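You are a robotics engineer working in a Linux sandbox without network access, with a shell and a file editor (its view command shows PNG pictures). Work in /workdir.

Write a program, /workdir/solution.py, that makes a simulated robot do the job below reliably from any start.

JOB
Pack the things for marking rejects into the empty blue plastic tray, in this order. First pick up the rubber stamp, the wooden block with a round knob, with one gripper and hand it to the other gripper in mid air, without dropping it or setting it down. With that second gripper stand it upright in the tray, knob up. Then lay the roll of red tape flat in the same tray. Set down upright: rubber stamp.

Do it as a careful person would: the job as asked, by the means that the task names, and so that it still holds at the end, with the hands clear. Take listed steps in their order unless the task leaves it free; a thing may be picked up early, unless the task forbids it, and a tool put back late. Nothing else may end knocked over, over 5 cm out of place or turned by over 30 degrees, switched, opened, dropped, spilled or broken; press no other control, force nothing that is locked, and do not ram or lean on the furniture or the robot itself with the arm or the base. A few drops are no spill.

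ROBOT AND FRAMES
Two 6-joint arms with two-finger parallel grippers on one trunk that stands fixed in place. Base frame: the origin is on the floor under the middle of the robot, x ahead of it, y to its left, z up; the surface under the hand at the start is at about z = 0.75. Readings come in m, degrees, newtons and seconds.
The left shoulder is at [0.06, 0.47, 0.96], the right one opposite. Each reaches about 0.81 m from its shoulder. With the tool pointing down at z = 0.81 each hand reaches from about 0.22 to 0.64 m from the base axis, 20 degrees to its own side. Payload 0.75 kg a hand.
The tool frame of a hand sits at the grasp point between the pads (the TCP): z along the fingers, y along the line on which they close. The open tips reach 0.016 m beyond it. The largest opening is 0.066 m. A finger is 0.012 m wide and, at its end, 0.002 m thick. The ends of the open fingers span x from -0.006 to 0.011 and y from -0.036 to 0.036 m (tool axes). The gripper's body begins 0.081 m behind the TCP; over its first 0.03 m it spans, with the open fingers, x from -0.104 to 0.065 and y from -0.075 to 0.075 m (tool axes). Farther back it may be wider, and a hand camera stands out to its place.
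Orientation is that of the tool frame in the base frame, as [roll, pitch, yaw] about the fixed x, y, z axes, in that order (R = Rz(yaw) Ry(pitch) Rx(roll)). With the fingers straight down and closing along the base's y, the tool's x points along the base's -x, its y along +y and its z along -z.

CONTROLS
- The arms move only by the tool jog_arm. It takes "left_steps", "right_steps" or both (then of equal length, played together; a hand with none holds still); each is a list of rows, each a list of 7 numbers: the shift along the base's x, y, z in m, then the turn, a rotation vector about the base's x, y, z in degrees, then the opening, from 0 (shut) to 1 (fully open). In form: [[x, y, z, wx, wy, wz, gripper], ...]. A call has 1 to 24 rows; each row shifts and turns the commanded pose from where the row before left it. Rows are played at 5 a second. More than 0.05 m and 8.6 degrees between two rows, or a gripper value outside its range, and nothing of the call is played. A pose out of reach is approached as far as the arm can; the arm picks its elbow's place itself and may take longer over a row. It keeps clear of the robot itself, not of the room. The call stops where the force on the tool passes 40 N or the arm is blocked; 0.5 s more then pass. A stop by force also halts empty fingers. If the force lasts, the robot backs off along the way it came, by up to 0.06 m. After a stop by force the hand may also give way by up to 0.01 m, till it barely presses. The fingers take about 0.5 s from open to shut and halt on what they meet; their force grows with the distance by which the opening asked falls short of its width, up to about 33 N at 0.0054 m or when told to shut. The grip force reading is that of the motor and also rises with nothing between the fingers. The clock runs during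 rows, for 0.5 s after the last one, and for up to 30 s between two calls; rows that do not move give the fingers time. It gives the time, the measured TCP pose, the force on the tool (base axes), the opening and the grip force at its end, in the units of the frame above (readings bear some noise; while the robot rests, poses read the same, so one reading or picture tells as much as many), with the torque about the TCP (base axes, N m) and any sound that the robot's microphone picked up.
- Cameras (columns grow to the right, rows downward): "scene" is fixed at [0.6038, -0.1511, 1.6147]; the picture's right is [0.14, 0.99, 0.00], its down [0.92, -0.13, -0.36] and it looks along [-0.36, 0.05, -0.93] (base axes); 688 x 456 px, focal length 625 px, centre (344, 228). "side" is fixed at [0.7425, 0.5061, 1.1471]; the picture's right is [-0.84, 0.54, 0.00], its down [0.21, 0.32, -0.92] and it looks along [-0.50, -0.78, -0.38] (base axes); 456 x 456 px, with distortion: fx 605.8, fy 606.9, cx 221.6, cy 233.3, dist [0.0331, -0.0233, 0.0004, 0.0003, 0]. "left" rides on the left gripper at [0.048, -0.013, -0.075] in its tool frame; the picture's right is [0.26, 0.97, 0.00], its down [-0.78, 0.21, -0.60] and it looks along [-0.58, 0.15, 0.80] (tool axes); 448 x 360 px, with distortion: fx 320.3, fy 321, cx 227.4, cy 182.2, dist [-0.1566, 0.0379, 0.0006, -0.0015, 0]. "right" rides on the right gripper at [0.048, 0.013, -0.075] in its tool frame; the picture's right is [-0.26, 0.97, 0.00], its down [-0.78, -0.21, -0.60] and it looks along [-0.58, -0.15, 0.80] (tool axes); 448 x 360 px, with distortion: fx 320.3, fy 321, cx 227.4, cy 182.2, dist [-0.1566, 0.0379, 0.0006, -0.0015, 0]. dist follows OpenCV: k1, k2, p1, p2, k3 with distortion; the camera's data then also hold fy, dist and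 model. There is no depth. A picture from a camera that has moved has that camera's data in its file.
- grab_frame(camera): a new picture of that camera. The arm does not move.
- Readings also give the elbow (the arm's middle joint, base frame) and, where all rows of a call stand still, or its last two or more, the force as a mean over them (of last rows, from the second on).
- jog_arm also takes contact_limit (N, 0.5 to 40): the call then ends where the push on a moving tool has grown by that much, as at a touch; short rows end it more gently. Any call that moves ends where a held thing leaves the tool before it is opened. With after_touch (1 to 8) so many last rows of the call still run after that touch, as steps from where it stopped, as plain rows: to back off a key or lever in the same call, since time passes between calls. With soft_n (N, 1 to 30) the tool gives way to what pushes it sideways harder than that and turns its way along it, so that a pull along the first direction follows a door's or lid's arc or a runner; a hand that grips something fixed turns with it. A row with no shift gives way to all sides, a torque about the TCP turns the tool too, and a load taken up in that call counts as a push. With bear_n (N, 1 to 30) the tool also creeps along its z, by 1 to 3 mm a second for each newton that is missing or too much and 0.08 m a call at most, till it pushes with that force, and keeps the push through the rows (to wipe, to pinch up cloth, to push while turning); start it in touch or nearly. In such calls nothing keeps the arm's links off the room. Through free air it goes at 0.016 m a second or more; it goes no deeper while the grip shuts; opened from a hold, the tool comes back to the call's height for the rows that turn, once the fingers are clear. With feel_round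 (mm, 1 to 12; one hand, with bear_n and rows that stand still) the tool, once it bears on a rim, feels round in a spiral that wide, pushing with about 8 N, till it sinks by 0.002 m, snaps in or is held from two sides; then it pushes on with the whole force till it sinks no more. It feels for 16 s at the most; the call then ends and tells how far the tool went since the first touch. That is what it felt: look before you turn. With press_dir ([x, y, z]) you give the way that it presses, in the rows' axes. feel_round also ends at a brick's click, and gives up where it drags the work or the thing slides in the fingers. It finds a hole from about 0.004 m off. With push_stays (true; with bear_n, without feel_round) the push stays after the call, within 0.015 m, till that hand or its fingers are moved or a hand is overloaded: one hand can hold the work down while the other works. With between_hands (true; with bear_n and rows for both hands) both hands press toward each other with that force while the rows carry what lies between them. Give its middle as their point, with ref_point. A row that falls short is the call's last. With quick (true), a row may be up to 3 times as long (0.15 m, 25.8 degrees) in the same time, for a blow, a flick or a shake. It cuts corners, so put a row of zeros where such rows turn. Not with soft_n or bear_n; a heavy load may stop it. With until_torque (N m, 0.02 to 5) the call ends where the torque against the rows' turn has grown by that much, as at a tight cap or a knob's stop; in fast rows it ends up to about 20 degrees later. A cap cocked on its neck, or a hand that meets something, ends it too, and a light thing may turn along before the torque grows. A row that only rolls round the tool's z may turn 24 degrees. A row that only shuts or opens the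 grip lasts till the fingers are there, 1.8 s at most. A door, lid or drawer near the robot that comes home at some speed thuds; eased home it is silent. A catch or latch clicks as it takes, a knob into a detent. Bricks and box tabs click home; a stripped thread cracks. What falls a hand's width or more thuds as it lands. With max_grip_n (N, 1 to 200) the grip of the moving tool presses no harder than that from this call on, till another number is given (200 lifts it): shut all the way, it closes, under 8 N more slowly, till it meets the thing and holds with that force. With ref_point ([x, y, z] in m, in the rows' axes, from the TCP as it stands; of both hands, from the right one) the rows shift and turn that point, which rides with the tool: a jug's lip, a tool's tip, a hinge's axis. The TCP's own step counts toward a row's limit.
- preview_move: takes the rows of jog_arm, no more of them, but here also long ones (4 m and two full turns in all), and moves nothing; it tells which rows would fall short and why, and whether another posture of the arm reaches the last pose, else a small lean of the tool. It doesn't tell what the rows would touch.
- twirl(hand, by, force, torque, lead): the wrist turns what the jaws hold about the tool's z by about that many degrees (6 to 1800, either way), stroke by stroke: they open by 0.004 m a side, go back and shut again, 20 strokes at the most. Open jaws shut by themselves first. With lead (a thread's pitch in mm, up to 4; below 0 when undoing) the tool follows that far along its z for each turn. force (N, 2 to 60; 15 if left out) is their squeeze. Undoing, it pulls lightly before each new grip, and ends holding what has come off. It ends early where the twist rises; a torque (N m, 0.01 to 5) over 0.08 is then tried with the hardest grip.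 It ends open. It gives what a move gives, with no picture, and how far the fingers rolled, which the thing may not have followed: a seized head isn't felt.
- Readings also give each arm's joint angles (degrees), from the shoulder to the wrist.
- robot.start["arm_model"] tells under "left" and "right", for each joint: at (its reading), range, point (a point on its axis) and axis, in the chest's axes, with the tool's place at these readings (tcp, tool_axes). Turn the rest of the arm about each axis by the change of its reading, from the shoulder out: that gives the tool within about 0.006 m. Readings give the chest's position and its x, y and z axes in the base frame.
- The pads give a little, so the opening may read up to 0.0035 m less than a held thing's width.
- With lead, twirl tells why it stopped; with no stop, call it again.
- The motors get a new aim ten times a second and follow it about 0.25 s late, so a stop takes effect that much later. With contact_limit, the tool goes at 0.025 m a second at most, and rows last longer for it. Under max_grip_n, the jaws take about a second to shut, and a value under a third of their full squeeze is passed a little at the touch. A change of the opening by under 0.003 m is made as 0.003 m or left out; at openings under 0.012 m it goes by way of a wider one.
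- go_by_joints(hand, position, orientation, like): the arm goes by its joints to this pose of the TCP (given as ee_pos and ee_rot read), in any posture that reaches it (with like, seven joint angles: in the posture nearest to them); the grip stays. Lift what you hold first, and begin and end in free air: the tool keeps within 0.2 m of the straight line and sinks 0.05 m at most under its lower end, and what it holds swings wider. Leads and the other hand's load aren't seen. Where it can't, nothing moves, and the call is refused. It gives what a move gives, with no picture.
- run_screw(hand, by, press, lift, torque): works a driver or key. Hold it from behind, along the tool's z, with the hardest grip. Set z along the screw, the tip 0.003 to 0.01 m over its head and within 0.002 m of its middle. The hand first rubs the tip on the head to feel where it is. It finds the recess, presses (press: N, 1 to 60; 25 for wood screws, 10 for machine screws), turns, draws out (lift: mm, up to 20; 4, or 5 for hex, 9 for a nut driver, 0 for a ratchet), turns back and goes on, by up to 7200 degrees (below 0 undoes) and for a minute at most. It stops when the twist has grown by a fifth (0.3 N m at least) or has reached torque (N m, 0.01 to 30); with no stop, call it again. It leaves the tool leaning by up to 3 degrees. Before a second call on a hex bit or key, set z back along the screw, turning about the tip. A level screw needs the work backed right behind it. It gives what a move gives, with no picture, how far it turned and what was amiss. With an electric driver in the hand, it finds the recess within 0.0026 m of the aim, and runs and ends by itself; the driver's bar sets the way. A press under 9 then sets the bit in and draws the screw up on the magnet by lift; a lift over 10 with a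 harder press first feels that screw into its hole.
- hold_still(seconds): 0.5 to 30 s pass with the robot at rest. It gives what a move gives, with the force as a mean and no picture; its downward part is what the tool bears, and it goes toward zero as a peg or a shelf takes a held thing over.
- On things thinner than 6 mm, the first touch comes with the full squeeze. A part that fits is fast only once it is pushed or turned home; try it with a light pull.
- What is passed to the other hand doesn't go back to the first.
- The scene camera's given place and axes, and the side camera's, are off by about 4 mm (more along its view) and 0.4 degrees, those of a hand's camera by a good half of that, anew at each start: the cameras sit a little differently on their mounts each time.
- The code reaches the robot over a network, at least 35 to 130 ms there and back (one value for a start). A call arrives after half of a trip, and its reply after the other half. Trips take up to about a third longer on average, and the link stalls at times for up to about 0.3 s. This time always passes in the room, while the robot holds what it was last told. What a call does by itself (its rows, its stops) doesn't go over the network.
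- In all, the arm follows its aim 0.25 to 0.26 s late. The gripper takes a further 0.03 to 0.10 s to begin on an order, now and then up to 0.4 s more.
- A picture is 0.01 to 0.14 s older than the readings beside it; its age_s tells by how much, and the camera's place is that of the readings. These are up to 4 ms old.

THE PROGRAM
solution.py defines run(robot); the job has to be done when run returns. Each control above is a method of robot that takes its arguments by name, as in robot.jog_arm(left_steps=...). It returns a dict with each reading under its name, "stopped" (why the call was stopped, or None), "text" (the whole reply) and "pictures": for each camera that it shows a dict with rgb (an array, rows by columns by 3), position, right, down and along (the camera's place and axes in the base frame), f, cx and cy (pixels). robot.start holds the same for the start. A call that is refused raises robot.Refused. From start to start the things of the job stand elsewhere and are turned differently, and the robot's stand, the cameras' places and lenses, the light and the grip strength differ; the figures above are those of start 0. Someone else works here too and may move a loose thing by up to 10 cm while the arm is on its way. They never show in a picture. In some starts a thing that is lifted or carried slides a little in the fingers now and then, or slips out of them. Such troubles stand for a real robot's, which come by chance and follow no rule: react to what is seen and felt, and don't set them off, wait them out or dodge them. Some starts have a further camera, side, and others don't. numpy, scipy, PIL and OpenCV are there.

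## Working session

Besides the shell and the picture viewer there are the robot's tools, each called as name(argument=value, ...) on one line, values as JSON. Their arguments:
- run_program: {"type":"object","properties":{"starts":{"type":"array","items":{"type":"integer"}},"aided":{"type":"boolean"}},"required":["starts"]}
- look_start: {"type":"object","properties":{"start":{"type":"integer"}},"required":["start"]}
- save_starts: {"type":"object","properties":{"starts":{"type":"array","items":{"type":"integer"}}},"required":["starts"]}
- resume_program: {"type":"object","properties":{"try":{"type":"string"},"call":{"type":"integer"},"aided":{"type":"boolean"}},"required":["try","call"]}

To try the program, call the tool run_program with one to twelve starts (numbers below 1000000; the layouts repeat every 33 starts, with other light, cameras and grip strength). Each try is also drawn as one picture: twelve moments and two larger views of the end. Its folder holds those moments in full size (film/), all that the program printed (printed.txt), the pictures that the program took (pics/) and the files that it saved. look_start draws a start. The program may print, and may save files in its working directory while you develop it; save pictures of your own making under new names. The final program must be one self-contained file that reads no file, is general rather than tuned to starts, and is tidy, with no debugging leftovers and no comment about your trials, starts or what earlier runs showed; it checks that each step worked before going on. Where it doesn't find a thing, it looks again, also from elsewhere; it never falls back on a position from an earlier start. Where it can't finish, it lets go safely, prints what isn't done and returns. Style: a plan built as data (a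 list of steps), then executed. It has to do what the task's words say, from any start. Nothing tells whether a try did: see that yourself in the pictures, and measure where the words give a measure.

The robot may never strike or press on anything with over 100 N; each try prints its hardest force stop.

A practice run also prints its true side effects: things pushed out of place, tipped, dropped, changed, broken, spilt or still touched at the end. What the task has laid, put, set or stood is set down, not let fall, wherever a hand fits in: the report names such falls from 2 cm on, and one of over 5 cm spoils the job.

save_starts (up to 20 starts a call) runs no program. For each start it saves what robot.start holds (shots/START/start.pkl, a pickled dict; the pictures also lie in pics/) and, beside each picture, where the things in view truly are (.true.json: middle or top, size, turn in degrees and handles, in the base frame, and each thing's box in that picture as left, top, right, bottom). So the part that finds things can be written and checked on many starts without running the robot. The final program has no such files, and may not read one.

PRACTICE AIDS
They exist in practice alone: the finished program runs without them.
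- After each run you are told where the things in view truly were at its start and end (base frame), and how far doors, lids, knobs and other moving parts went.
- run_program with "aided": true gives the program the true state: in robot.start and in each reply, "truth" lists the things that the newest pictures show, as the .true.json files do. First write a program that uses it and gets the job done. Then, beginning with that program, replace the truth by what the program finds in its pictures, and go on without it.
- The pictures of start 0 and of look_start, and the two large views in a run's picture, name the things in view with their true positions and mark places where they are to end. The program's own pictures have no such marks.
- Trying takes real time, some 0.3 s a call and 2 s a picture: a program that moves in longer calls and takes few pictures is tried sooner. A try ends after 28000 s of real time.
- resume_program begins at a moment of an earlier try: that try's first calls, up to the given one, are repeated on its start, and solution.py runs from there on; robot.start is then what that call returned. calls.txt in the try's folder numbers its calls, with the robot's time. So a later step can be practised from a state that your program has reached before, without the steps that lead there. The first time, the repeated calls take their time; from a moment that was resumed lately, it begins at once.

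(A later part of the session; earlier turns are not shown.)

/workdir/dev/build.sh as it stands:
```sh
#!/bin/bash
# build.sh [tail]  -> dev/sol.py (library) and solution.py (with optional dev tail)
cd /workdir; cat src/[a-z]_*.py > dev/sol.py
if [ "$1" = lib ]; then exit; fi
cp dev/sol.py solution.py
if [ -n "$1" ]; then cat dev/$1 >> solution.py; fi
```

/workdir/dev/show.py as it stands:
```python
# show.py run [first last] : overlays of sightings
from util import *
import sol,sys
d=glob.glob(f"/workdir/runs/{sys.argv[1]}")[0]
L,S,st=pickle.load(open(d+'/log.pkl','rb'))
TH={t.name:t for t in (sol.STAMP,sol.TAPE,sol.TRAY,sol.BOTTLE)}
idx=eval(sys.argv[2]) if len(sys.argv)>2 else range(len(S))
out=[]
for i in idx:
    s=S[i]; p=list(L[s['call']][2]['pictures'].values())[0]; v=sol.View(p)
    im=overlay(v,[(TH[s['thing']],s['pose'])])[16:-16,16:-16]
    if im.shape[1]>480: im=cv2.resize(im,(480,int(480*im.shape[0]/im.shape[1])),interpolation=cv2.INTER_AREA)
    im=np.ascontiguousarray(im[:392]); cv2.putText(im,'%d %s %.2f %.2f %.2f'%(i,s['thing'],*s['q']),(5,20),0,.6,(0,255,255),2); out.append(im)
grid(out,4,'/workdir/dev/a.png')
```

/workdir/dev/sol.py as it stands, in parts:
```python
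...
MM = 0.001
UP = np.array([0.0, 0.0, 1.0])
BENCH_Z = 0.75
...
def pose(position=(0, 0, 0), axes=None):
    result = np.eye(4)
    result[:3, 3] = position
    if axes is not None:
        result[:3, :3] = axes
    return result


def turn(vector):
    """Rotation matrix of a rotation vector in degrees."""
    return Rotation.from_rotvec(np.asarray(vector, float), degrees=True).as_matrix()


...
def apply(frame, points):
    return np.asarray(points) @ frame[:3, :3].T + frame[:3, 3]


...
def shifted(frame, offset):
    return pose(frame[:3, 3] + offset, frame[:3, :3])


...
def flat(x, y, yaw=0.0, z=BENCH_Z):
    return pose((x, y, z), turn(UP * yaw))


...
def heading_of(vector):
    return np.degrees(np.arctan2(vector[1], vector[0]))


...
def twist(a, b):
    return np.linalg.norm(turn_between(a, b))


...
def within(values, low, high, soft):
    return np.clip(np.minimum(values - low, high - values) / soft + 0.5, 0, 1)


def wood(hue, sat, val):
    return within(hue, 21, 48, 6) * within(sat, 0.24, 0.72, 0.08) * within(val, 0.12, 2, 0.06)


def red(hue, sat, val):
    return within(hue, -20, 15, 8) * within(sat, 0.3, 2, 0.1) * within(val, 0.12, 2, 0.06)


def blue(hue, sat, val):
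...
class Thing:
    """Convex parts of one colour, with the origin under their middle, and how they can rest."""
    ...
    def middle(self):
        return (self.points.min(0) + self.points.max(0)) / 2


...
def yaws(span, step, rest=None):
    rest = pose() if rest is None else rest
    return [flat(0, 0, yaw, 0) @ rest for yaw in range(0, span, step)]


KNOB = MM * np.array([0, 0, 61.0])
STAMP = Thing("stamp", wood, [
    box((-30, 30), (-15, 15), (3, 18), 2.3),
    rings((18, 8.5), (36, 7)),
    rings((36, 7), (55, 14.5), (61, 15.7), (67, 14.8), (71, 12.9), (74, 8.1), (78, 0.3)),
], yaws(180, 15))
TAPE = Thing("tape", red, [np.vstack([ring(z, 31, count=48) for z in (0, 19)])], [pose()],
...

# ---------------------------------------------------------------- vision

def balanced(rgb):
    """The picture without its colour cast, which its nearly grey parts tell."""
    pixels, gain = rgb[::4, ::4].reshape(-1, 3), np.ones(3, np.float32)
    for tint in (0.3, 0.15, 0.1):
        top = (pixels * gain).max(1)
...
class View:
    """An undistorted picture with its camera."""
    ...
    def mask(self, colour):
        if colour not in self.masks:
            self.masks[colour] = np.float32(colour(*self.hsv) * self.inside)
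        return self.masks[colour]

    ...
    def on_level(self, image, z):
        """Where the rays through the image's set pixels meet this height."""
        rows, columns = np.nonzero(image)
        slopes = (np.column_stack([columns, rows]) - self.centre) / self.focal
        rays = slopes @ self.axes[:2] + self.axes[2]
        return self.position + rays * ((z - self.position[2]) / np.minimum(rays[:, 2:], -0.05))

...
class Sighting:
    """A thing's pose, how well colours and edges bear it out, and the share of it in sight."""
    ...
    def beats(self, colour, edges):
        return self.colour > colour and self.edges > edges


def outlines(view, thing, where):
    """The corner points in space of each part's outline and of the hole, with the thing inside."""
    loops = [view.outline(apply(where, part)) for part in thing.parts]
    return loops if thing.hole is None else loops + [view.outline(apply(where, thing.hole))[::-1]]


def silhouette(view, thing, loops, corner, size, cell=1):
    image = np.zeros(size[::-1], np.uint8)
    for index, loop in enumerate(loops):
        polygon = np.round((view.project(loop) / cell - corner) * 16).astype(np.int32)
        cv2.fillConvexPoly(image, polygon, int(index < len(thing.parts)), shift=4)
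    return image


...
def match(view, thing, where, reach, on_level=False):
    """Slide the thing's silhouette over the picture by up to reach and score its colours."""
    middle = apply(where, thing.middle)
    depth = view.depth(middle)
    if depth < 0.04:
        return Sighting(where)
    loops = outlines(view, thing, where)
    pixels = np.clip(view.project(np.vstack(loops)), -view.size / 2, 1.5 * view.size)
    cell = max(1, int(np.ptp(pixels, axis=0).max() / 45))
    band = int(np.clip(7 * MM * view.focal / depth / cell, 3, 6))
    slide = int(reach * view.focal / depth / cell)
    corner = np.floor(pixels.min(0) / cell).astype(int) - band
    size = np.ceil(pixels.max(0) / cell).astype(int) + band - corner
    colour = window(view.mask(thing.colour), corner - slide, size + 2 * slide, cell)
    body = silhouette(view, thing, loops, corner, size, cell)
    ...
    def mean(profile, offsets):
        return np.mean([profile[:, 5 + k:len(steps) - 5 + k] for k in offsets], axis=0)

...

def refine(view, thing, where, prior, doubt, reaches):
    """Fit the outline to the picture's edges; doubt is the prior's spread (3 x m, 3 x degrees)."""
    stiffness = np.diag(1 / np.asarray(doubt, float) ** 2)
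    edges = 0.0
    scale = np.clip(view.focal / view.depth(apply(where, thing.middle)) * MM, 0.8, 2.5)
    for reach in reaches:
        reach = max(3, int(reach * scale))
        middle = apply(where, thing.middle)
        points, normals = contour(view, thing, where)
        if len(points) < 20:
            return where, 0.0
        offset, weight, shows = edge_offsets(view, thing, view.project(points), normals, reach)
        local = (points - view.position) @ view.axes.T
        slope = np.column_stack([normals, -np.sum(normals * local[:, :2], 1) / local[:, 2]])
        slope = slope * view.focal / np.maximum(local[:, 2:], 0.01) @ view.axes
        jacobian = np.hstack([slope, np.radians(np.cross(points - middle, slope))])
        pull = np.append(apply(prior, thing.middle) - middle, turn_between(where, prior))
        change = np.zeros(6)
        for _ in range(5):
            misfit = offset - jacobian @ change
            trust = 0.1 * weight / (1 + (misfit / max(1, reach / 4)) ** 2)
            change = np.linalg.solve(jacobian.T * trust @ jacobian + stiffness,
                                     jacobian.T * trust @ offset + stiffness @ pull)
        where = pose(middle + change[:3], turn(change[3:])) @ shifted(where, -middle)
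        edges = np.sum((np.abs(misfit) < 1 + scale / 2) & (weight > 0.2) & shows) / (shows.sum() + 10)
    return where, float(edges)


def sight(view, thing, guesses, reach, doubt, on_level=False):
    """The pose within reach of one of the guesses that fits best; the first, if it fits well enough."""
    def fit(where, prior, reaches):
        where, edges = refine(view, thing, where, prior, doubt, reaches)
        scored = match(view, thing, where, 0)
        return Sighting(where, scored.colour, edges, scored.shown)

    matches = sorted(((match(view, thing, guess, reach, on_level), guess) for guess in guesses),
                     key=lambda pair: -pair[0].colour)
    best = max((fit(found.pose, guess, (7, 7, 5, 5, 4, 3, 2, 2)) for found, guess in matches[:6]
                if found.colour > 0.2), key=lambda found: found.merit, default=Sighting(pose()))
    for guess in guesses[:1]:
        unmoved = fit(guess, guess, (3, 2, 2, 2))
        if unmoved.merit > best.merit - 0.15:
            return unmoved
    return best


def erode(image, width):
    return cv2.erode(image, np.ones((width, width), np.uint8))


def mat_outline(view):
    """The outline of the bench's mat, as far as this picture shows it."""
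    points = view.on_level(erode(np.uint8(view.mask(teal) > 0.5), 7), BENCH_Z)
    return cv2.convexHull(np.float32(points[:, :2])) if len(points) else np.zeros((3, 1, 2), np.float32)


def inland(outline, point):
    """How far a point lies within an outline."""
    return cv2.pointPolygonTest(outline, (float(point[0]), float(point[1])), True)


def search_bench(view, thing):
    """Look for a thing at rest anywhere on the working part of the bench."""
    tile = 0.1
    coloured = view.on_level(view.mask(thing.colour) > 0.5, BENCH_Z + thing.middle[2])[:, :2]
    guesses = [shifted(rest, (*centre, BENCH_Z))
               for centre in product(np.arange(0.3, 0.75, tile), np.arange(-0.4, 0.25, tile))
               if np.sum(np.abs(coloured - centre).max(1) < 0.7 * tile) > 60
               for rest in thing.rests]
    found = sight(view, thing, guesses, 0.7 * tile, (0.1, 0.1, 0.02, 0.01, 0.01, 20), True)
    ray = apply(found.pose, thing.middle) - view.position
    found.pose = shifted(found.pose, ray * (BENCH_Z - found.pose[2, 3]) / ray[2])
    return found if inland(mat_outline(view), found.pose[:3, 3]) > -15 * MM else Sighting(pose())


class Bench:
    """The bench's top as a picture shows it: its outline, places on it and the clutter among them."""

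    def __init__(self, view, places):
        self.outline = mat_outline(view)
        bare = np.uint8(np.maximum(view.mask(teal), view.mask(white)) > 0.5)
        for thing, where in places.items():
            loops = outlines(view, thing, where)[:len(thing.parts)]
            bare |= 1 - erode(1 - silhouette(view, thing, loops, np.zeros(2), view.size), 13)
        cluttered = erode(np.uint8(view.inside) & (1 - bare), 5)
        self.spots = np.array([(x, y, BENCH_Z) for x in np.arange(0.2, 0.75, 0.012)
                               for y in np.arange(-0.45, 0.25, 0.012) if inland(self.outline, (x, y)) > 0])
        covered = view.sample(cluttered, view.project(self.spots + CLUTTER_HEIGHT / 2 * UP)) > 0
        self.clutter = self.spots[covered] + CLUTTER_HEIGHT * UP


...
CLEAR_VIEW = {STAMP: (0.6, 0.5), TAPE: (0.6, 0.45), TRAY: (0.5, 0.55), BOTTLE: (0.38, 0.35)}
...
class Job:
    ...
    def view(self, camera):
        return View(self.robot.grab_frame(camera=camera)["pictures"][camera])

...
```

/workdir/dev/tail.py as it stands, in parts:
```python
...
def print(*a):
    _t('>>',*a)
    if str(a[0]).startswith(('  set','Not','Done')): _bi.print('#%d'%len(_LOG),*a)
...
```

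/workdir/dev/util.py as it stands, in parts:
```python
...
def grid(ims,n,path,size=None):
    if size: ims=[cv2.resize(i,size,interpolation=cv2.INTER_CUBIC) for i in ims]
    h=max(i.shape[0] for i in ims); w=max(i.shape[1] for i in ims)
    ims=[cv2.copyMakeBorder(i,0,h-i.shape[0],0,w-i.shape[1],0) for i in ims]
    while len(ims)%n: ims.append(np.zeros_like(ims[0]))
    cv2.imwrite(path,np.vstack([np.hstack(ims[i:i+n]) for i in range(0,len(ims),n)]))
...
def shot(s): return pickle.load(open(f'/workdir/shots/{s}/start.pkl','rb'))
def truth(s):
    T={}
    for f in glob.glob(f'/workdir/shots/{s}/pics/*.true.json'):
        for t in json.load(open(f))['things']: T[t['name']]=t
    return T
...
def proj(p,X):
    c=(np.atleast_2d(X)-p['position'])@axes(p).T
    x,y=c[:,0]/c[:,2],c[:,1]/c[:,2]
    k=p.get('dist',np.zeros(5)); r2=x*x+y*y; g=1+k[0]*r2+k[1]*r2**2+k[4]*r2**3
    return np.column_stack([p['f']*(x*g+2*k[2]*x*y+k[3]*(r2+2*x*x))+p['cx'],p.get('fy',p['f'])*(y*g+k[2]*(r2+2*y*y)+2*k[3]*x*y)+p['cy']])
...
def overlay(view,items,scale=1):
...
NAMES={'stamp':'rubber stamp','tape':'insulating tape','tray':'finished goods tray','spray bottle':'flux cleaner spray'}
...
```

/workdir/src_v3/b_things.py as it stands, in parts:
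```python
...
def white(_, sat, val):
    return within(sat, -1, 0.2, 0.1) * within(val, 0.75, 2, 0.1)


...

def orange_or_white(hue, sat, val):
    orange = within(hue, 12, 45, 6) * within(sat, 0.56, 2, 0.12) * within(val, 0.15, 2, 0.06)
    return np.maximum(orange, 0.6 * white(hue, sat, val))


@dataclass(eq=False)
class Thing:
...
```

View /workdir/dev/a.png

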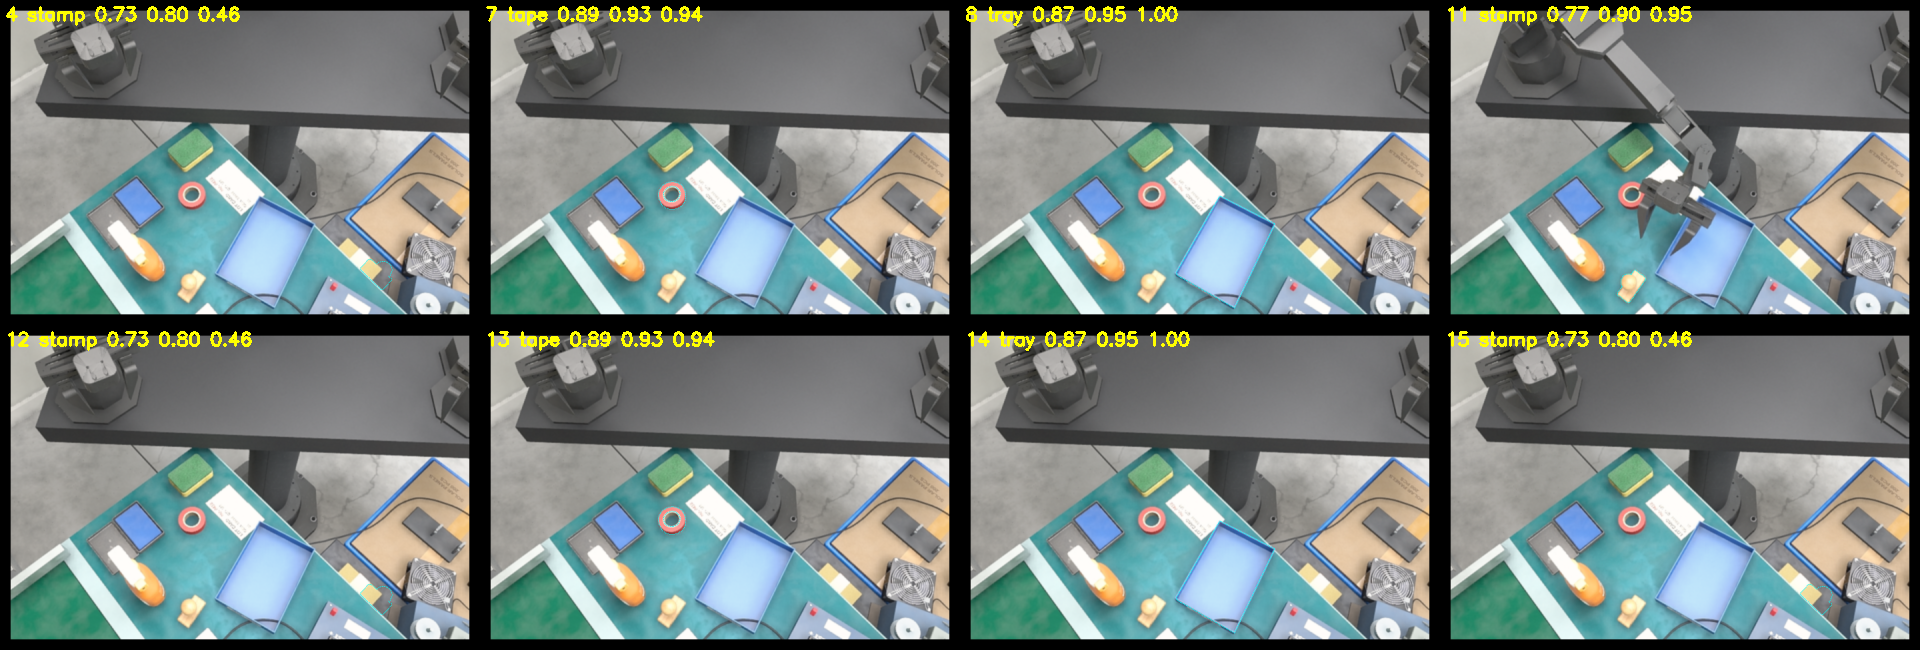

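```bash
cd /workdir/dev; cat > t_woodcol.py <<'E'
from util import *
import sol,sys,os
from sol import *
from multiprocessing import Pool
def one(s):
    st=shot(s); T=truth(s); t=T['rubber stamp']; out=[]
    for cam in('scene','side'):
        v=View(st['pictures'][cam]); w=flat(*t['centre'][:2],t['yaw'])
        f=sight(v,STAMP,[w],.02,(.02,.02,.02,.01,.01,2),True)
        body=erode(silhouette(v,STAMP,outlines(v,STAMP,f.pose if f.colour>0 else w),np.zeros(2),v.size),3)>0
        if body.sum()<20: out.append(None); continue
        out.append((f.colour,f.edges,*[np.percentile(c[body],q) for c in v.hsv for q in(10,90)]))
    return s,out
if __name__=='__main__':
    S=sorted(int(d) for d in os.listdir('/workdir/shots'))
    with Pool(2) as p: R=p.map(one,S)
    for k,cam in enumerate(('scene','side')):
        r=sorted([(o[k],s) for s,o in R if o[k]])
        print(cam,len(r))
        for o,s in r[:7]+r[len(r)//2:len(r)//2+1]: print(' ',s,'c%.2f e%.2f hue %.0f-%.0f sat %.2f-%.2f val %.2f-%.2f'%o)
E
OMP_NUM_THREADS=1 python t_woodcol.py; python show.py 014_start31415 '[5,10,16,18]'
```

```text
scene 120
  777777 c0.61 e0.85 hue 32-57 sat 0.26-0.47 val 0.87-0.99
  31415 c0.68 e0.84 hue 31-54 sat 0.20-0.45 val 0.86-1.00
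  24 c0.89 e0.90 hue 31-41 sat 0.32-0.53 val 0.66-0.94
  23 c0.91 e0.91 hue 32-42 sat 0.29-0.50 val 0.75-0.91
  1 c0.91 e0.91 hue 30-44 sat 0.33-0.51 val 0.75-0.94
  48 c0.92 e0.88 hue 28-36 sat 0.33-0.51 val 0.65-0.99
  90 c0.92 e0.91 hue 30-41 sat 0.33-0.51 val 0.79-0.98
  44 c0.97 e0.89 hue 31-33 sat 0.40-0.52 val 0.70-0.89
side 120
  95 c0.40 e0.47 hue 23-29 sat 0.37-0.80 val 0.37-0.83
  54 c0.60 e0.64 hue 28-220 sat 0.33-0.79 val 0.40-0.79
  79 c0.73 e0.87 hue 27-36 sat 0.19-0.61 val 0.27-0.72
  31415 c0.73 e0.70 hue 30-220 sat 0.33-0.77 val 0.44-0.85
  53 c0.74 e0.65 hue 29-218 sat 0.39-0.66 val 0.41-0.77
  65 c0.74 e0.91 hue 26-31 sat 0.24-0.62 val 0.25-0.70
  250000 c0.75 e0.87 hue 29-37 sat 0.04-0.52 val 0.40-0.76
  20 c0.93 e0.88 hue 29-34 sat 0.27-0.58 val 0.32-0.77
```

View /workdir/dev/a.png

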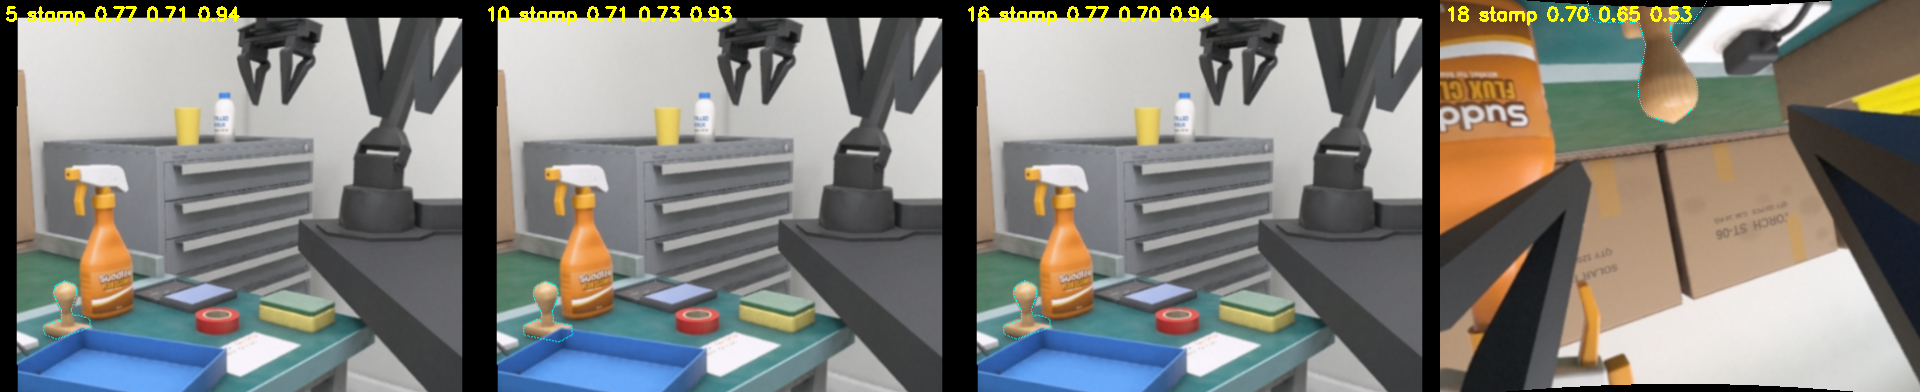

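```bash
cd /workdir/dev; cat > t_cover.py <<'E'
from util import *
import sol,os
from sol import *
R=[];C=[]
for s in sorted(int(d) for d in os.listdir('/workdir/shots')):
    st=shot(s); T=truth(s); p=st['pictures']['scene']; t=T['finished goods tray']; tr=flat(*t['centre'][:2],t['yaw']+90)
    H,W=p['rgb'].shape[:2]
    def share(P): u=proj(p,P); return np.mean((u[:,0]>0)&(u[:,0]<W)&(u[:,1]>0)&(u[:,1]<H))
    g=apply(tr,MM*np.array(list(product(range(-90,91,10),range(-60,61,10),[0]))))
    sp=T['rubber stamp']; 
    R.append((round(share(g+.09*UP),2),round(share(g),2),round(share(apply(flat(*sp['centre'][:2],sp['yaw']),STAMP.points)),2),s)); C.append([*p['position'],p['f'],p['along'][2]])
print(sorted(R)[:16]); print(sorted(R,key=lambda r:r[2])[:5]); print(np.percentile(C,[0,50,100],axis=0).round(2))
E
python t_cover.py | sed 's/np.float64//g'
```

```text
[((0.88), (0.91), (1.0), 15), ((0.91), (0.93), (1.0), 87), ((0.92), (0.89), (1.0), 150), ((0.94), (0.94), (1.0), 68), ((0.95), (0.92), (1.0), 850001), ((0.96), (0.92), (1.0), 93), ((0.96), (0.96), (1.0), 30), ((0.96), (0.97), (1.0), 2345), ((0.97), (0.99), (1.0), 37), ((0.98), (0.96), (1.0), 31), ((0.98), (0.96), (1.0), 84), ((0.98), (0.98), (1.0), 0), ((0.99), (0.98), (1.0), 27), ((0.99), (0.98), (1.0), 70), ((0.99), (1.0), (1.0), 14), ((1.0), (0.99), (1.0), 51)]
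[((0.98), (0.98), (1.0), 0), ((1.0), (1.0), (1.0), 1), ((1.0), (1.0), (1.0), 2), ((1.0), (1.0), (1.0), 3), ((1.0), (1.0), (1.0), 4)]
[[-1.0000e-02 -3.7000e-01  1.5600e+00  5.1060e+02 -1.0000e+00]
 [ 5.5000e-01 -9.0000e-02  1.6100e+00  6.2605e+02 -9.6000e-01]
 [ 7.4000e-01  1.9000e-01  1.9900e+00  6.2640e+02 -8.9000e-01]]
```

save_starts(starts=[1100,1207,1314,2421,3528,4635,5742,6849,7956,9063,20170,30277,40384,50491,60598,70705,80812,90919,201026,301133])

```text
shots/1100: start.pkl, pics/000_scene.true.json, pics/000_right.true.json, pics/000_left.true.json, pics/000_side.true.json
shots/1207: start.pkl, pics/000_scene.true.json, pics/000_right.true.json, pics/000_left.true.json, pics/000_side.true.json
shots/1314: start.pkl, pics/000_scene.true.json, pics/000_right.true.json, pics/000_left.true.json, pics/000_side.true.json
shots/2421: start.pkl, pics/000_scene.true.json, pics/000_right.true.json, pics/000_left.true.json, pics/000_side.true.json
shots/3528: start.pkl, pics/000_scene.true.json, pics/000_right.true.json, pics/000_left.true.json, pics/000_side.true.json
shots/4635: start.pkl, pics/000_scene.true.json, pics/000_right.true.json, pics/000_left.true.json, pics/000_side.true.json
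shots/5742: start.pkl, pics/000_scene.true.json, pics/000_right.true.json, pics/000_left.true.json, pics/000_side.true.json
shots/6849: start.pkl, pics/000_scene.true.json, pics/000_right.true.json, pics/000_left.true.json, pics/000_side.true.json
shots/7956: start.pkl, pics/000_scene.true.json, pics/000_right.true.json, pics/000_left.true.json, pics/000_side.true.json
shots/9063: start.pkl, pics/000_scene.true.json, pics/000_right.true.json, pics/000_left.true.json, pics/000_side.true.json
shots/20170: start.pkl, pics/000_scene.true.json, pics/000_right.true.json, pics/000_left.true.json, pics/000_side.true.json
shots/30277: start.pkl, pics/000_scene.true.json, pics/000_right.true.json, pics/000_left.true.json, pics/000_side.true.json
shots/40384: start.pkl, pics/000_scene.true.json, pics/000_right.true.json, pics/000_left.true.json, pics/000_side.true.json
shots/50491: start.pkl, pics/000_scene.true.json, pics/000_right.true.json, pics/000_left.true.json, pics/000_side.true.json
shots/60598: start.pkl, pics/000_scene.true.json, pics/000_right.true.json, pics/000_left.true.json, pics/000_side.true.json
shots/70705: start.pkl, pics/000_scene.true.json, pics/000_right.true.json, pics/000_left.true.json, pics/000_side.true.json
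shots/80812: start.pkl, pics/000_scene.true.json, pics/000_right.true.json, pics/000_left.true.json, pics/000_side.true.json
shots/90919: start.pkl, pics/000_scene.true.json, pics/000_right.true.json, pics/000_left.true.json, pics/000_side.true.json
shots/201026: start.pkl, pics/000_scene.true.json, pics/000_right.true.json, pics/000_left.true.json, pics/000_side.true.json
shots/301133: start.pkl, pics/000_scene.true.json, pics/000_right.true.json, pics/000_left.true.json, pics/000_side.true.json
```

save_starts(starts=[401240,501347,601454,701561,801668,901775,111882,211989,312096,412203,512310,612417,712524,812631,912738,122845,222952,323059,423166,523273])

```text
shots/401240: start.pkl, pics/000_scene.true.json, pics/000_right.true.json, pics/000_left.true.json, pics/000_side.true.json
shots/501347: start.pkl, pics/000_scene.true.json, pics/000_right.true.json, pics/000_left.true.json, pics/000_side.true.json
shots/601454: start.pkl, pics/000_scene.true.json, pics/000_right.true.json, pics/000_left.true.json, pics/000_side.true.json
shots/701561: start.pkl, pics/000_scene.true.json, pics/000_right.true.json, pics/000_left.true.json, pics/000_side.true.json
shots/801668: start.pkl, pics/000_scene.true.json, pics/000_right.true.json, pics/000_left.true.json, pics/000_side.true.json
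shots/901775: start.pkl, pics/000_scene.true.json, pics/000_right.true.json, pics/000_left.true.json, pics/000_side.true.json
shots/111882: start.pkl, pics/000_scene.true.json, pics/000_right.true.json, pics/000_left.true.json, pics/000_side.true.json
shots/211989: start.pkl, pics/000_scene.true.json, pics/000_right.true.json, pics/000_left.true.json, pics/000_side.true.json
shots/312096: start.pkl, pics/000_scene.true.json, pics/000_right.true.json, pics/000_left.true.json, pics/000_side.true.json
shots/412203: start.pkl, pics/000_scene.true.json, pics/000_right.true.json, pics/000_left.true.json, pics/000_side.true.json
shots/512310: start.pkl, pics/000_scene.true.json, pics/000_right.true.json, pics/000_left.true.json, pics/000_side.true.json
shots/612417: start.pkl, pics/000_scene.true.json, pics/000_right.true.json, pics/000_left.true.json, pics/000_side.true.json
shots/712524: start.pkl, pics/000_scene.true.json, pics/000_right.true.json, pics/000_left.true.json, pics/000_side.true.json
shots/812631: start.pkl, pics/000_scene.true.json, pics/000_right.true.json, pics/000_left.true.json, pics/000_side.true.json
shots/912738: start.pkl, pics/000_scene.true.json, pics/000_right.true.json, pics/000_left.true.json, pics/000_side.true.json
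shots/122845: start.pkl, pics/000_scene.true.json, pics/000_right.true.json, pics/000_left.true.json, pics/000_side.true.json
shots/222952: start.pkl, pics/000_scene.true.json, pics/000_right.true.json, pics/000_left.true.json, pics/000_side.true.json
shots/323059: start.pkl, pics/000_scene.true.json, pics/000_right.true.json, pics/000_left.true.json, pics/000_side.true.json
shots/423166: start.pkl, pics/000_scene.true.json, pics/000_right.true.json, pics/000_left.true.json, pics/000_side.true.json
shots/523273: start.pkl, pics/000_scene.true.json, pics/000_right.true.json, pics/000_left.true.json, pics/000_side.true.json
```

save_starts(starts=[101,113,127,139,163,179,197,211,241,269,293,317,359,401,443,487,541,601,709,853])

```text
shots/101: start.pkl, pics/000_scene.true.json, pics/000_right.true.json, pics/000_left.true.json, pics/000_side.true.json
shots/113: start.pkl, pics/000_scene.true.json, pics/000_right.true.json, pics/000_left.true.json, pics/000_side.true.json
shots/127: start.pkl, pics/000_scene.true.json, pics/000_right.true.json, pics/000_left.true.json, pics/000_side.true.json
shots/139: start.pkl, pics/000_scene.true.json, pics/000_right.true.json, pics/000_left.true.json, pics/000_side.true.json
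shots/163: start.pkl, pics/000_scene.true.json, pics/000_right.true.json, pics/000_left.true.json, pics/000_side.true.json
shots/179: start.pkl, pics/000_scene.true.json, pics/000_right.true.json, pics/000_left.true.json, pics/000_side.true.json
shots/197: start.pkl, pics/000_scene.true.json, pics/000_right.true.json, pics/000_left.true.json, pics/000_side.true.json
shots/211: start.pkl, pics/000_scene.true.json, pics/000_right.true.json, pics/000_left.true.json, pics/000_side.true.json
shots/241: start.pkl, pics/000_scene.true.json, pics/000_right.true.json, pics/000_left.true.json, pics/000_side.true.json
shots/269: start.pkl, pics/000_scene.true.json, pics/000_right.true.json, pics/000_left.true.json, pics/000_side.true.json
shots/293: start.pkl, pics/000_scene.true.json, pics/000_right.true.json, pics/000_left.true.json, pics/000_side.true.json
shots/317: start.pkl, pics/000_scene.true.json, pics/000_right.true.json, pics/000_left.true.json, pics/000_side.true.json
shots/359: start.pkl, pics/000_scene.true.json, pics/000_right.true.json, pics/000_left.true.json, pics/000_side.true.json
shots/401: start.pkl, pics/000_scene.true.json, pics/000_right.true.json, pics/000_left.true.json, pics/000_side.true.json
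shots/443: start.pkl, pics/000_scene.true.json, pics/000_right.true.json, pics/000_left.true.json, pics/000_side.true.json
shots/487: start.pkl, pics/000_scene.true.json, pics/000_right.true.json, pics/000_left.true.json, pics/000_side.true.json
shots/541: start.pkl, pics/000_scene.true.json, pics/000_right.true.json, pics/000_left.true.json, pics/000_side.true.json
shots/601: start.pkl, pics/000_scene.true.json, pics/000_right.true.json, pics/000_left.true.json, pics/000_side.true.json
shots/709: start.pkl, pics/000_scene.true.json, pics/000_right.true.json, pics/000_left.true.json, pics/000_side.true.json
shots/853: start.pkl, pics/000_scene.true.json, pics/000_right.true.json, pics/000_left.true.json, pics/000_side.true.json
```

```bash
cd /workdir; cat > dev/ed.py <<'E'
def sub(f,a,b):
    s=open('/workdir/src/'+f).read(); assert s.count(a)==1,(f,a,s.count(a)); open('/workdir/src/'+f,'w').write(s.replace(a,b))
def cut(f,a,z,b):
    s=open('/workdir/src/'+f).read(); assert s.count(a)==1,(f,a); i=s.index(a); j=s.index(z,i); open('/workdir/src/'+f,'w').write(s[:i]+b+s[j:])
E
cd dev; python - <<'E'
from ed import *
cut('b_things.py','def wood(','def red(','''def wood(hue, sat, val):
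    """Overexposed wood looks paler and more yellow."""
    glare = within(val, 0.94, 2, 0.06)
    return (within(hue, 21, 48 + 14 * glare, 6) * within(sat, 0.24 - 0.08 * glare, 0.72, 0.08)
            * within(val, 0.12, 2, 0.06))


''')
sub('b_things.py','''], yaws(180, 15))''','''], yaws(180, 15) + yaws(360, 15, ON_SIDE) + yaws(360, 15, ON_END))''')
sub('b_things.py','''STAMP = Thing(''','''ON_SIDE = pose(MM * np.array([0, 39, 15.3]), turn((90, 0, 0)))
ON_END = pose(MM * np.array([-37, 0, 34]), turn((0, 108, 0)))
STAMP = Thing(''')
cut('c_vision.py','def refine(','    stiffness =','''def fit(view, thing, where, prior, doubt, reaches):
    """Fit the outline to the picture's edges; doubt is the prior's spread (3 x m, 3 x degrees)."""
''')
sub('c_vision.py','''            return where, 0.0
''','''            return Sighting(where)
''')
cut('c_vision.py','    return where, float(edges)','def erode(','''    scored = match(view, thing, where, 0)
    return Sighting(where, scored.colour, float(edges), scored.shown)


def best_fit(view, thing, guesses, reach, doubt, on_level=False, mat=None):
    """The pose within reach of one of the guesses, and on the mat if one is given, that fits best."""
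    matches = [(match(view, thing, guess, reach, on_level), guess) for guess in guesses]
    likely = sorted(((found, guess) for found, guess in matches
                     if found.colour > 0.2 and (mat is None or inland(mat, found.pose[:3, 3]) > -15 * MM)),
                    key=lambda pair: -pair[0].colour)
    return max((fit(view, thing, found.pose, guess, doubt, WIDE_SEARCH) for found, guess in likely[:8]),
               key=lambda found: found.merit, default=Sighting(pose()))


def preferred(sighting, rival):
    """The first sighting, unless its rival is clearly better."""
    return rival if rival.merit > sighting.merit + 0.15 else sighting


def sight(view, thing, expected, reach, doubt, rivals=(), on_level=False):
    """The thing where it is expected, else within reach of that pose, else of a rival pose."""
    unmoved = fit(view, thing, expected, expected, doubt, NARROW_SEARCH)
    near, other = (best_fit(view, thing, guesses, reach, doubt, on_level) for guesses in ([expected], rivals))
    return preferred(unmoved, preferred(near, other))


''')
cut('c_vision.py','def search_bench(','class Bench','''def search_bench(view, thing, last=None):
    """Look for a thing at rest where it was last, and anywhere on the working part of the bench."""
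    tile, doubt = 0.1, (0.1, 0.1, 0.02, 0.01, 0.01, 20)
    coloured = view.on_level(view.mask(thing.colour) > 0.5, BENCH_Z + thing.middle[2])[:, :2]
    guesses = [shifted(rest, (*centre, BENCH_Z))
               for centre in product(np.arange(0.3, 0.75, tile), np.arange(-0.4, 0.25, tile))
               if np.sum(np.abs(coloured - centre).max(1) < 0.7 * tile) > 60
               for rest in thing.rests]
    found = best_fit(view, thing, guesses, 0.7 * tile, doubt, True, mat_outline(view))
    if last is not None:
        found = preferred(fit(view, thing, last, last, doubt, NARROW_SEARCH), found)
    rest = min(thing.rests, key=lambda rest: twist(rest, found.pose))
    ray = apply(found.pose, thing.middle) - view.position
    found.pose = shifted(found.pose, ray * (BENCH_Z + rest[2, 3] - found.pose[2, 3]) / ray[2])
    return found


''')
sub('c_vision.py','''- vision

''','''- vision

WIDE_SEARCH, NARROW_SEARCH = (7, 7, 5, 5, 4, 3, 2, 2), (3, 2, 2, 2)


''')
E
./build.sh lib; cat > t_scene.py <<'E'
from util import *
import sol,time,sys,os
from multiprocessing import Pool
def one(s):
    v=sol.View(shot(s)['pictures']['scene']); T=truth(s); out=[]
    for th in (sol.STAMP,sol.TAPE,sol.TRAY,sol.BOTTLE):
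        t=T.get(NAMES[th.name])
        if t is None: continue
        t0=time.time(); f=sol.search_bench(v,th)
        e=np.linalg.norm(f.pose[:2,3]-t['centre'][:2])*1e3; y=sol.heading_of(f.pose[:3,0])-t['yaw']+(90 if th is sol.TRAY else 0)
        y=(y+90)%180-90 if th is not sol.TAPE else 0
        out.append((th.name,f.beats(*sol.CLEAR_VIEW[th]),e,abs(y),f.colour,f.edges,f.shown,f.pose[2,2],time.time()-t0))
    return s,out
S=eval(sys.argv[1]) if len(sys.argv)>1 else sorted(int(d) for d in os.listdir('/workdir/shots')); R={}
with Pool(2) as p:
  for s,out in p.imap(one,S):
    for n,ok,e,y,c,ed,sh,up,t in out:
        if ok and e<35 and up>.95: R.setdefault(n,[]).append((e,y,c,ed,t))
        else: print(s,n[-6:],'FALSE' if ok else 'miss','e%.0f c%.2f e%.2f s%.2f up%.1f'%(e,c,ed,sh,up),end='; ')
print(); np.set_printoptions(precision=2,suppress=True,linewidth=200)
for k,a in R.items():
    a=np.array(a); print(k,len(a),'err',np.percentile(a[:,0],[50,100]),'yaw',np.percentile(a[:,1],[50,100]),'c',np.percentile(a[:,2],[0,5,50]),'e',np.percentile(a[:,3],[0,5,50]),'t',a[:,4].mean().round(1))
E
OMP_NUM_THREADS=1 timeout 570 python t_scene.py
```

```text
6 bottle FALSE e233 c0.43 e0.52 s0.92 up1.0; 11 bottle miss e110 c0.27 e0.46 s0.52 up1.0; 75 bottle miss e206 c0.30 e0.37 s0.97 up1.0; 76 bottle miss e199 c0.31 e0.40 s1.00 up1.0; 113 bottle miss e160 c0.33 e0.56 s0.26 up1.0; 853 bottle FALSE e223 c0.42 e0.50 s1.00 up1.0; 1001 bottle miss e193 c0.31 e0.41 s0.96 up1.0; 9063 bottle FALSE e246 c0.43 e0.54 s0.99 up1.0; 90919 bottle miss e259 c0.36 e0.35 s0.99 up1.0; 111882 bottle miss e168 c0.37 e0.65 s0.19 up1.0; 122845 bottle miss e211 c0.35 e0.42 s0.99 up1.0; 
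stamp 180 err [ 5.59 15.15] yaw [0.37 3.04] c [0.81 0.93 0.97] e [0.78 0.87 0.9 ] t 2.4
tape 180 err [ 5.97 15.69] yaw [0. 0.] c [0.86 0.89 0.92] e [0.8  0.88 0.93] t 0.1
tray 180 err [ 6.13 19.79] yaw [0.25 1.22] c [0.72 0.84 0.94] e [0.64 0.73 0.93] t 1.8
spray bottle 163 err [11.05 31.35] yaw [ 2.11 30.89] c [0.4  0.48 0.61] e [0.41 0.49 0.63] t 0.9
```

```bash
cd /workdir/dev; cat > t_view.py <<'E'
from util import *
import sol,sys
TH={t.name.split()[-1]:t for t in (sol.STAMP,sol.TAPE,sol.TRAY,sol.BOTTLE)}; th=TH[sys.argv[1]]; out=[]
for s in eval(sys.argv[2]):
    p=shot(s)['pictures']['scene']; v=sol.View(p); f=sol.search_bench(v,th)
    im=cv2.resize(overlay(v,[(th,f.pose,(255,0,255))])[32:-32,32:-32],(480,318),interpolation=cv2.INTER_AREA)
    cv2.putText(im,'%d %.2f %.2f x%.2f'%(s,f.colour,f.edges,p['position'][0]),(5,20),0,.6,(0,255,255),2); out.append(im)
grid(out,4,'a.png')
E
python t_view.py bottle '[6,11,75,113,853,9063,90919,111882]'; python - <<'E'
from util import *
import os
X=sorted((round(shot(s)['pictures']['scene']['position'][0],2),s) for s in map(int,os.listdir('/workdir/shots')))
print([(float(a),b) for a,b in X if a<.35])
E
```

```text
[(-0.11, 359), (-0.01, 123456), (0.05, 66), (0.09, 512310), (0.1, 201026), (0.12, 13), (0.14, 18), (0.15, 654321), (0.16, 293), (0.16, 1314), (0.17, 33), (0.17, 78), (0.17, 163), (0.17, 317), (0.18, 43), (0.18, 90919), (0.21, 91), (0.22, 24), (0.22, 92), (0.22, 98), (0.22, 7956), (0.23, 21), (0.23, 99999), (0.24, 52), (0.24, 89), (0.24, 211989), (0.25, 10), (0.25, 41), (0.25, 56), (0.25, 10007), (0.27, 69), (0.27, 1100), (0.28, 269), (0.28, 333), (0.3, 77), (0.3, 401240), (0.32, 17), (0.32, 45), (0.34, 70705)]
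```

View /workdir/dev/a.png

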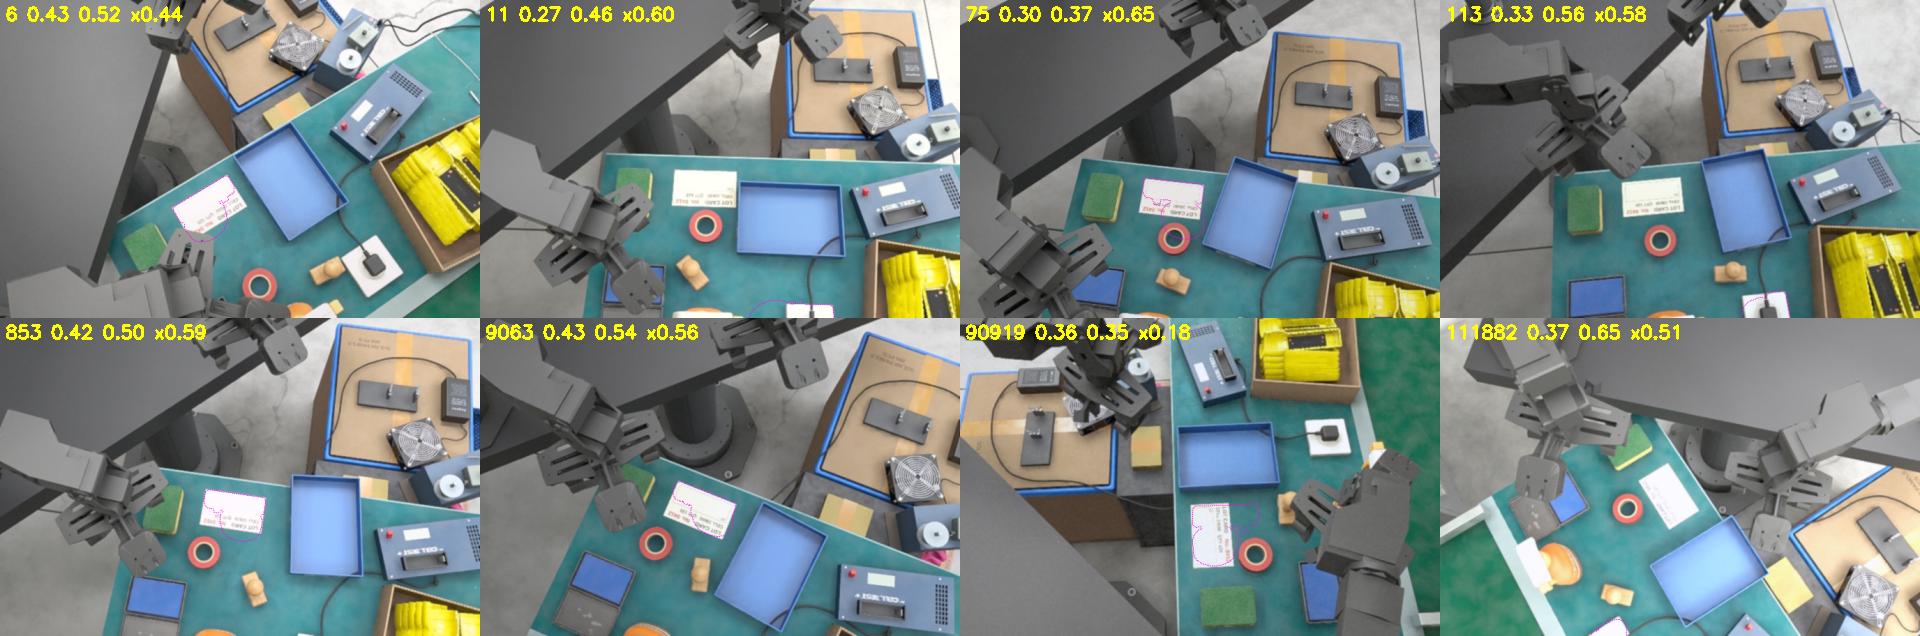

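```bash
cd /workdir/dev; python - <<'E'
from ed import *
cut('b_things.py','def wood(','def red(','''def glare(val):
    """Where the picture is overexposed, which makes warm colours paler and more yellow."""
    return within(val, 0.94, 2, 0.06)


def wood(hue, sat, val):
    return (within(hue, 21, 48 + 14 * glare(val), 6) * within(sat, 0.24 - 0.08 * glare(val), 0.72, 0.08)
            * within(val, 0.12, 2, 0.06))


''')
cut('b_things.py','def orange_or_white(','@dataclass','''def orange_or_white(hue, sat, val):
    orange = within(hue, 12, 45 + 8 * glare(val), 6) * within(sat, 0.56 - 0.1 * glare(val), 2, 0.12)
    return np.maximum(orange * within(val, 0.15, 2, 0.06), 0.45 * white(hue, sat, val))


''')
s=open('t_scene.py').read()
s=s.replace("['pictures']['scene']","['pictures'][CAM]").replace("def one(s):","CAM=sys.argv[1]; THS=[getattr(sol,n) for n in sys.argv[2].split(',')]\ndef one(s):").replace("(sol.STAMP,sol.TAPE,sol.TRAY,sol.BOTTLE)","THS").replace("eval(sys.argv[1]) if len(sys.argv)>1","eval(sys.argv[3]) if len(sys.argv)>3")
s=s.replace("e<35","e<(35 if CAM=='scene' else 60)").replace("else: print(s,","elif ok or CAM=='scene': print(s,").replace("np.percentile(a[:,0],[50,100])","np.percentile(a[:,0],[50,90,100])")
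open('t_scene.py','w').write(s)
E
./build.sh lib; export OMP_NUM_THREADS=1; for c in scene side right; do echo $c; timeout 190 python t_scene.py $c BOTTLE; done
```

```text
scene
11 bottle miss e14 c0.30 e0.60 s0.27 up1.0; 45 bottle miss e8 c0.38 e0.63 s0.43 up1.0; 75 bottle miss e206 c0.22 e0.37 s0.97 up1.0; 76 bottle miss e302 c0.00 e0.00 s0.00 up1.0; 86 bottle miss e6 c0.37 e0.76 s0.49 up1.0; 113 bottle miss e18 c0.00 e0.66 s0.00 up1.0; 853 bottle miss e22 c0.00 e0.68 s0.00 up1.0; 1001 bottle miss e280 c0.00 e0.00 s0.00 up1.0; 9063 bottle miss e31 c0.00 e0.51 s0.00 up1.0; 90919 bottle miss e512 c0.00 e0.00 s0.00 up1.0; 111882 bottle miss e12 c0.33 e0.54 s0.94 up1.0; 
spray bottle 163 err [11.22 16.45 29.98] yaw [ 2.13 31.28] c [0.39 0.44 0.58] e [0.41 0.47 0.62] t 0.5
side

spray bottle 155 err [ 9.15 22.28 54.08] yaw [ 6.29 65.91] c [0.47 0.59 0.73] e [0.43 0.53 0.69] t 0.7
right
139 bottle FALSE e62 c0.57 e0.54 s0.98 up1.0; 
spray bottle 157 err [16.15 29.92 59.57] yaw [ 3.87 20.91] c [0.42 0.5  0.58] e [0.36 0.38 0.47] t 0.6
```

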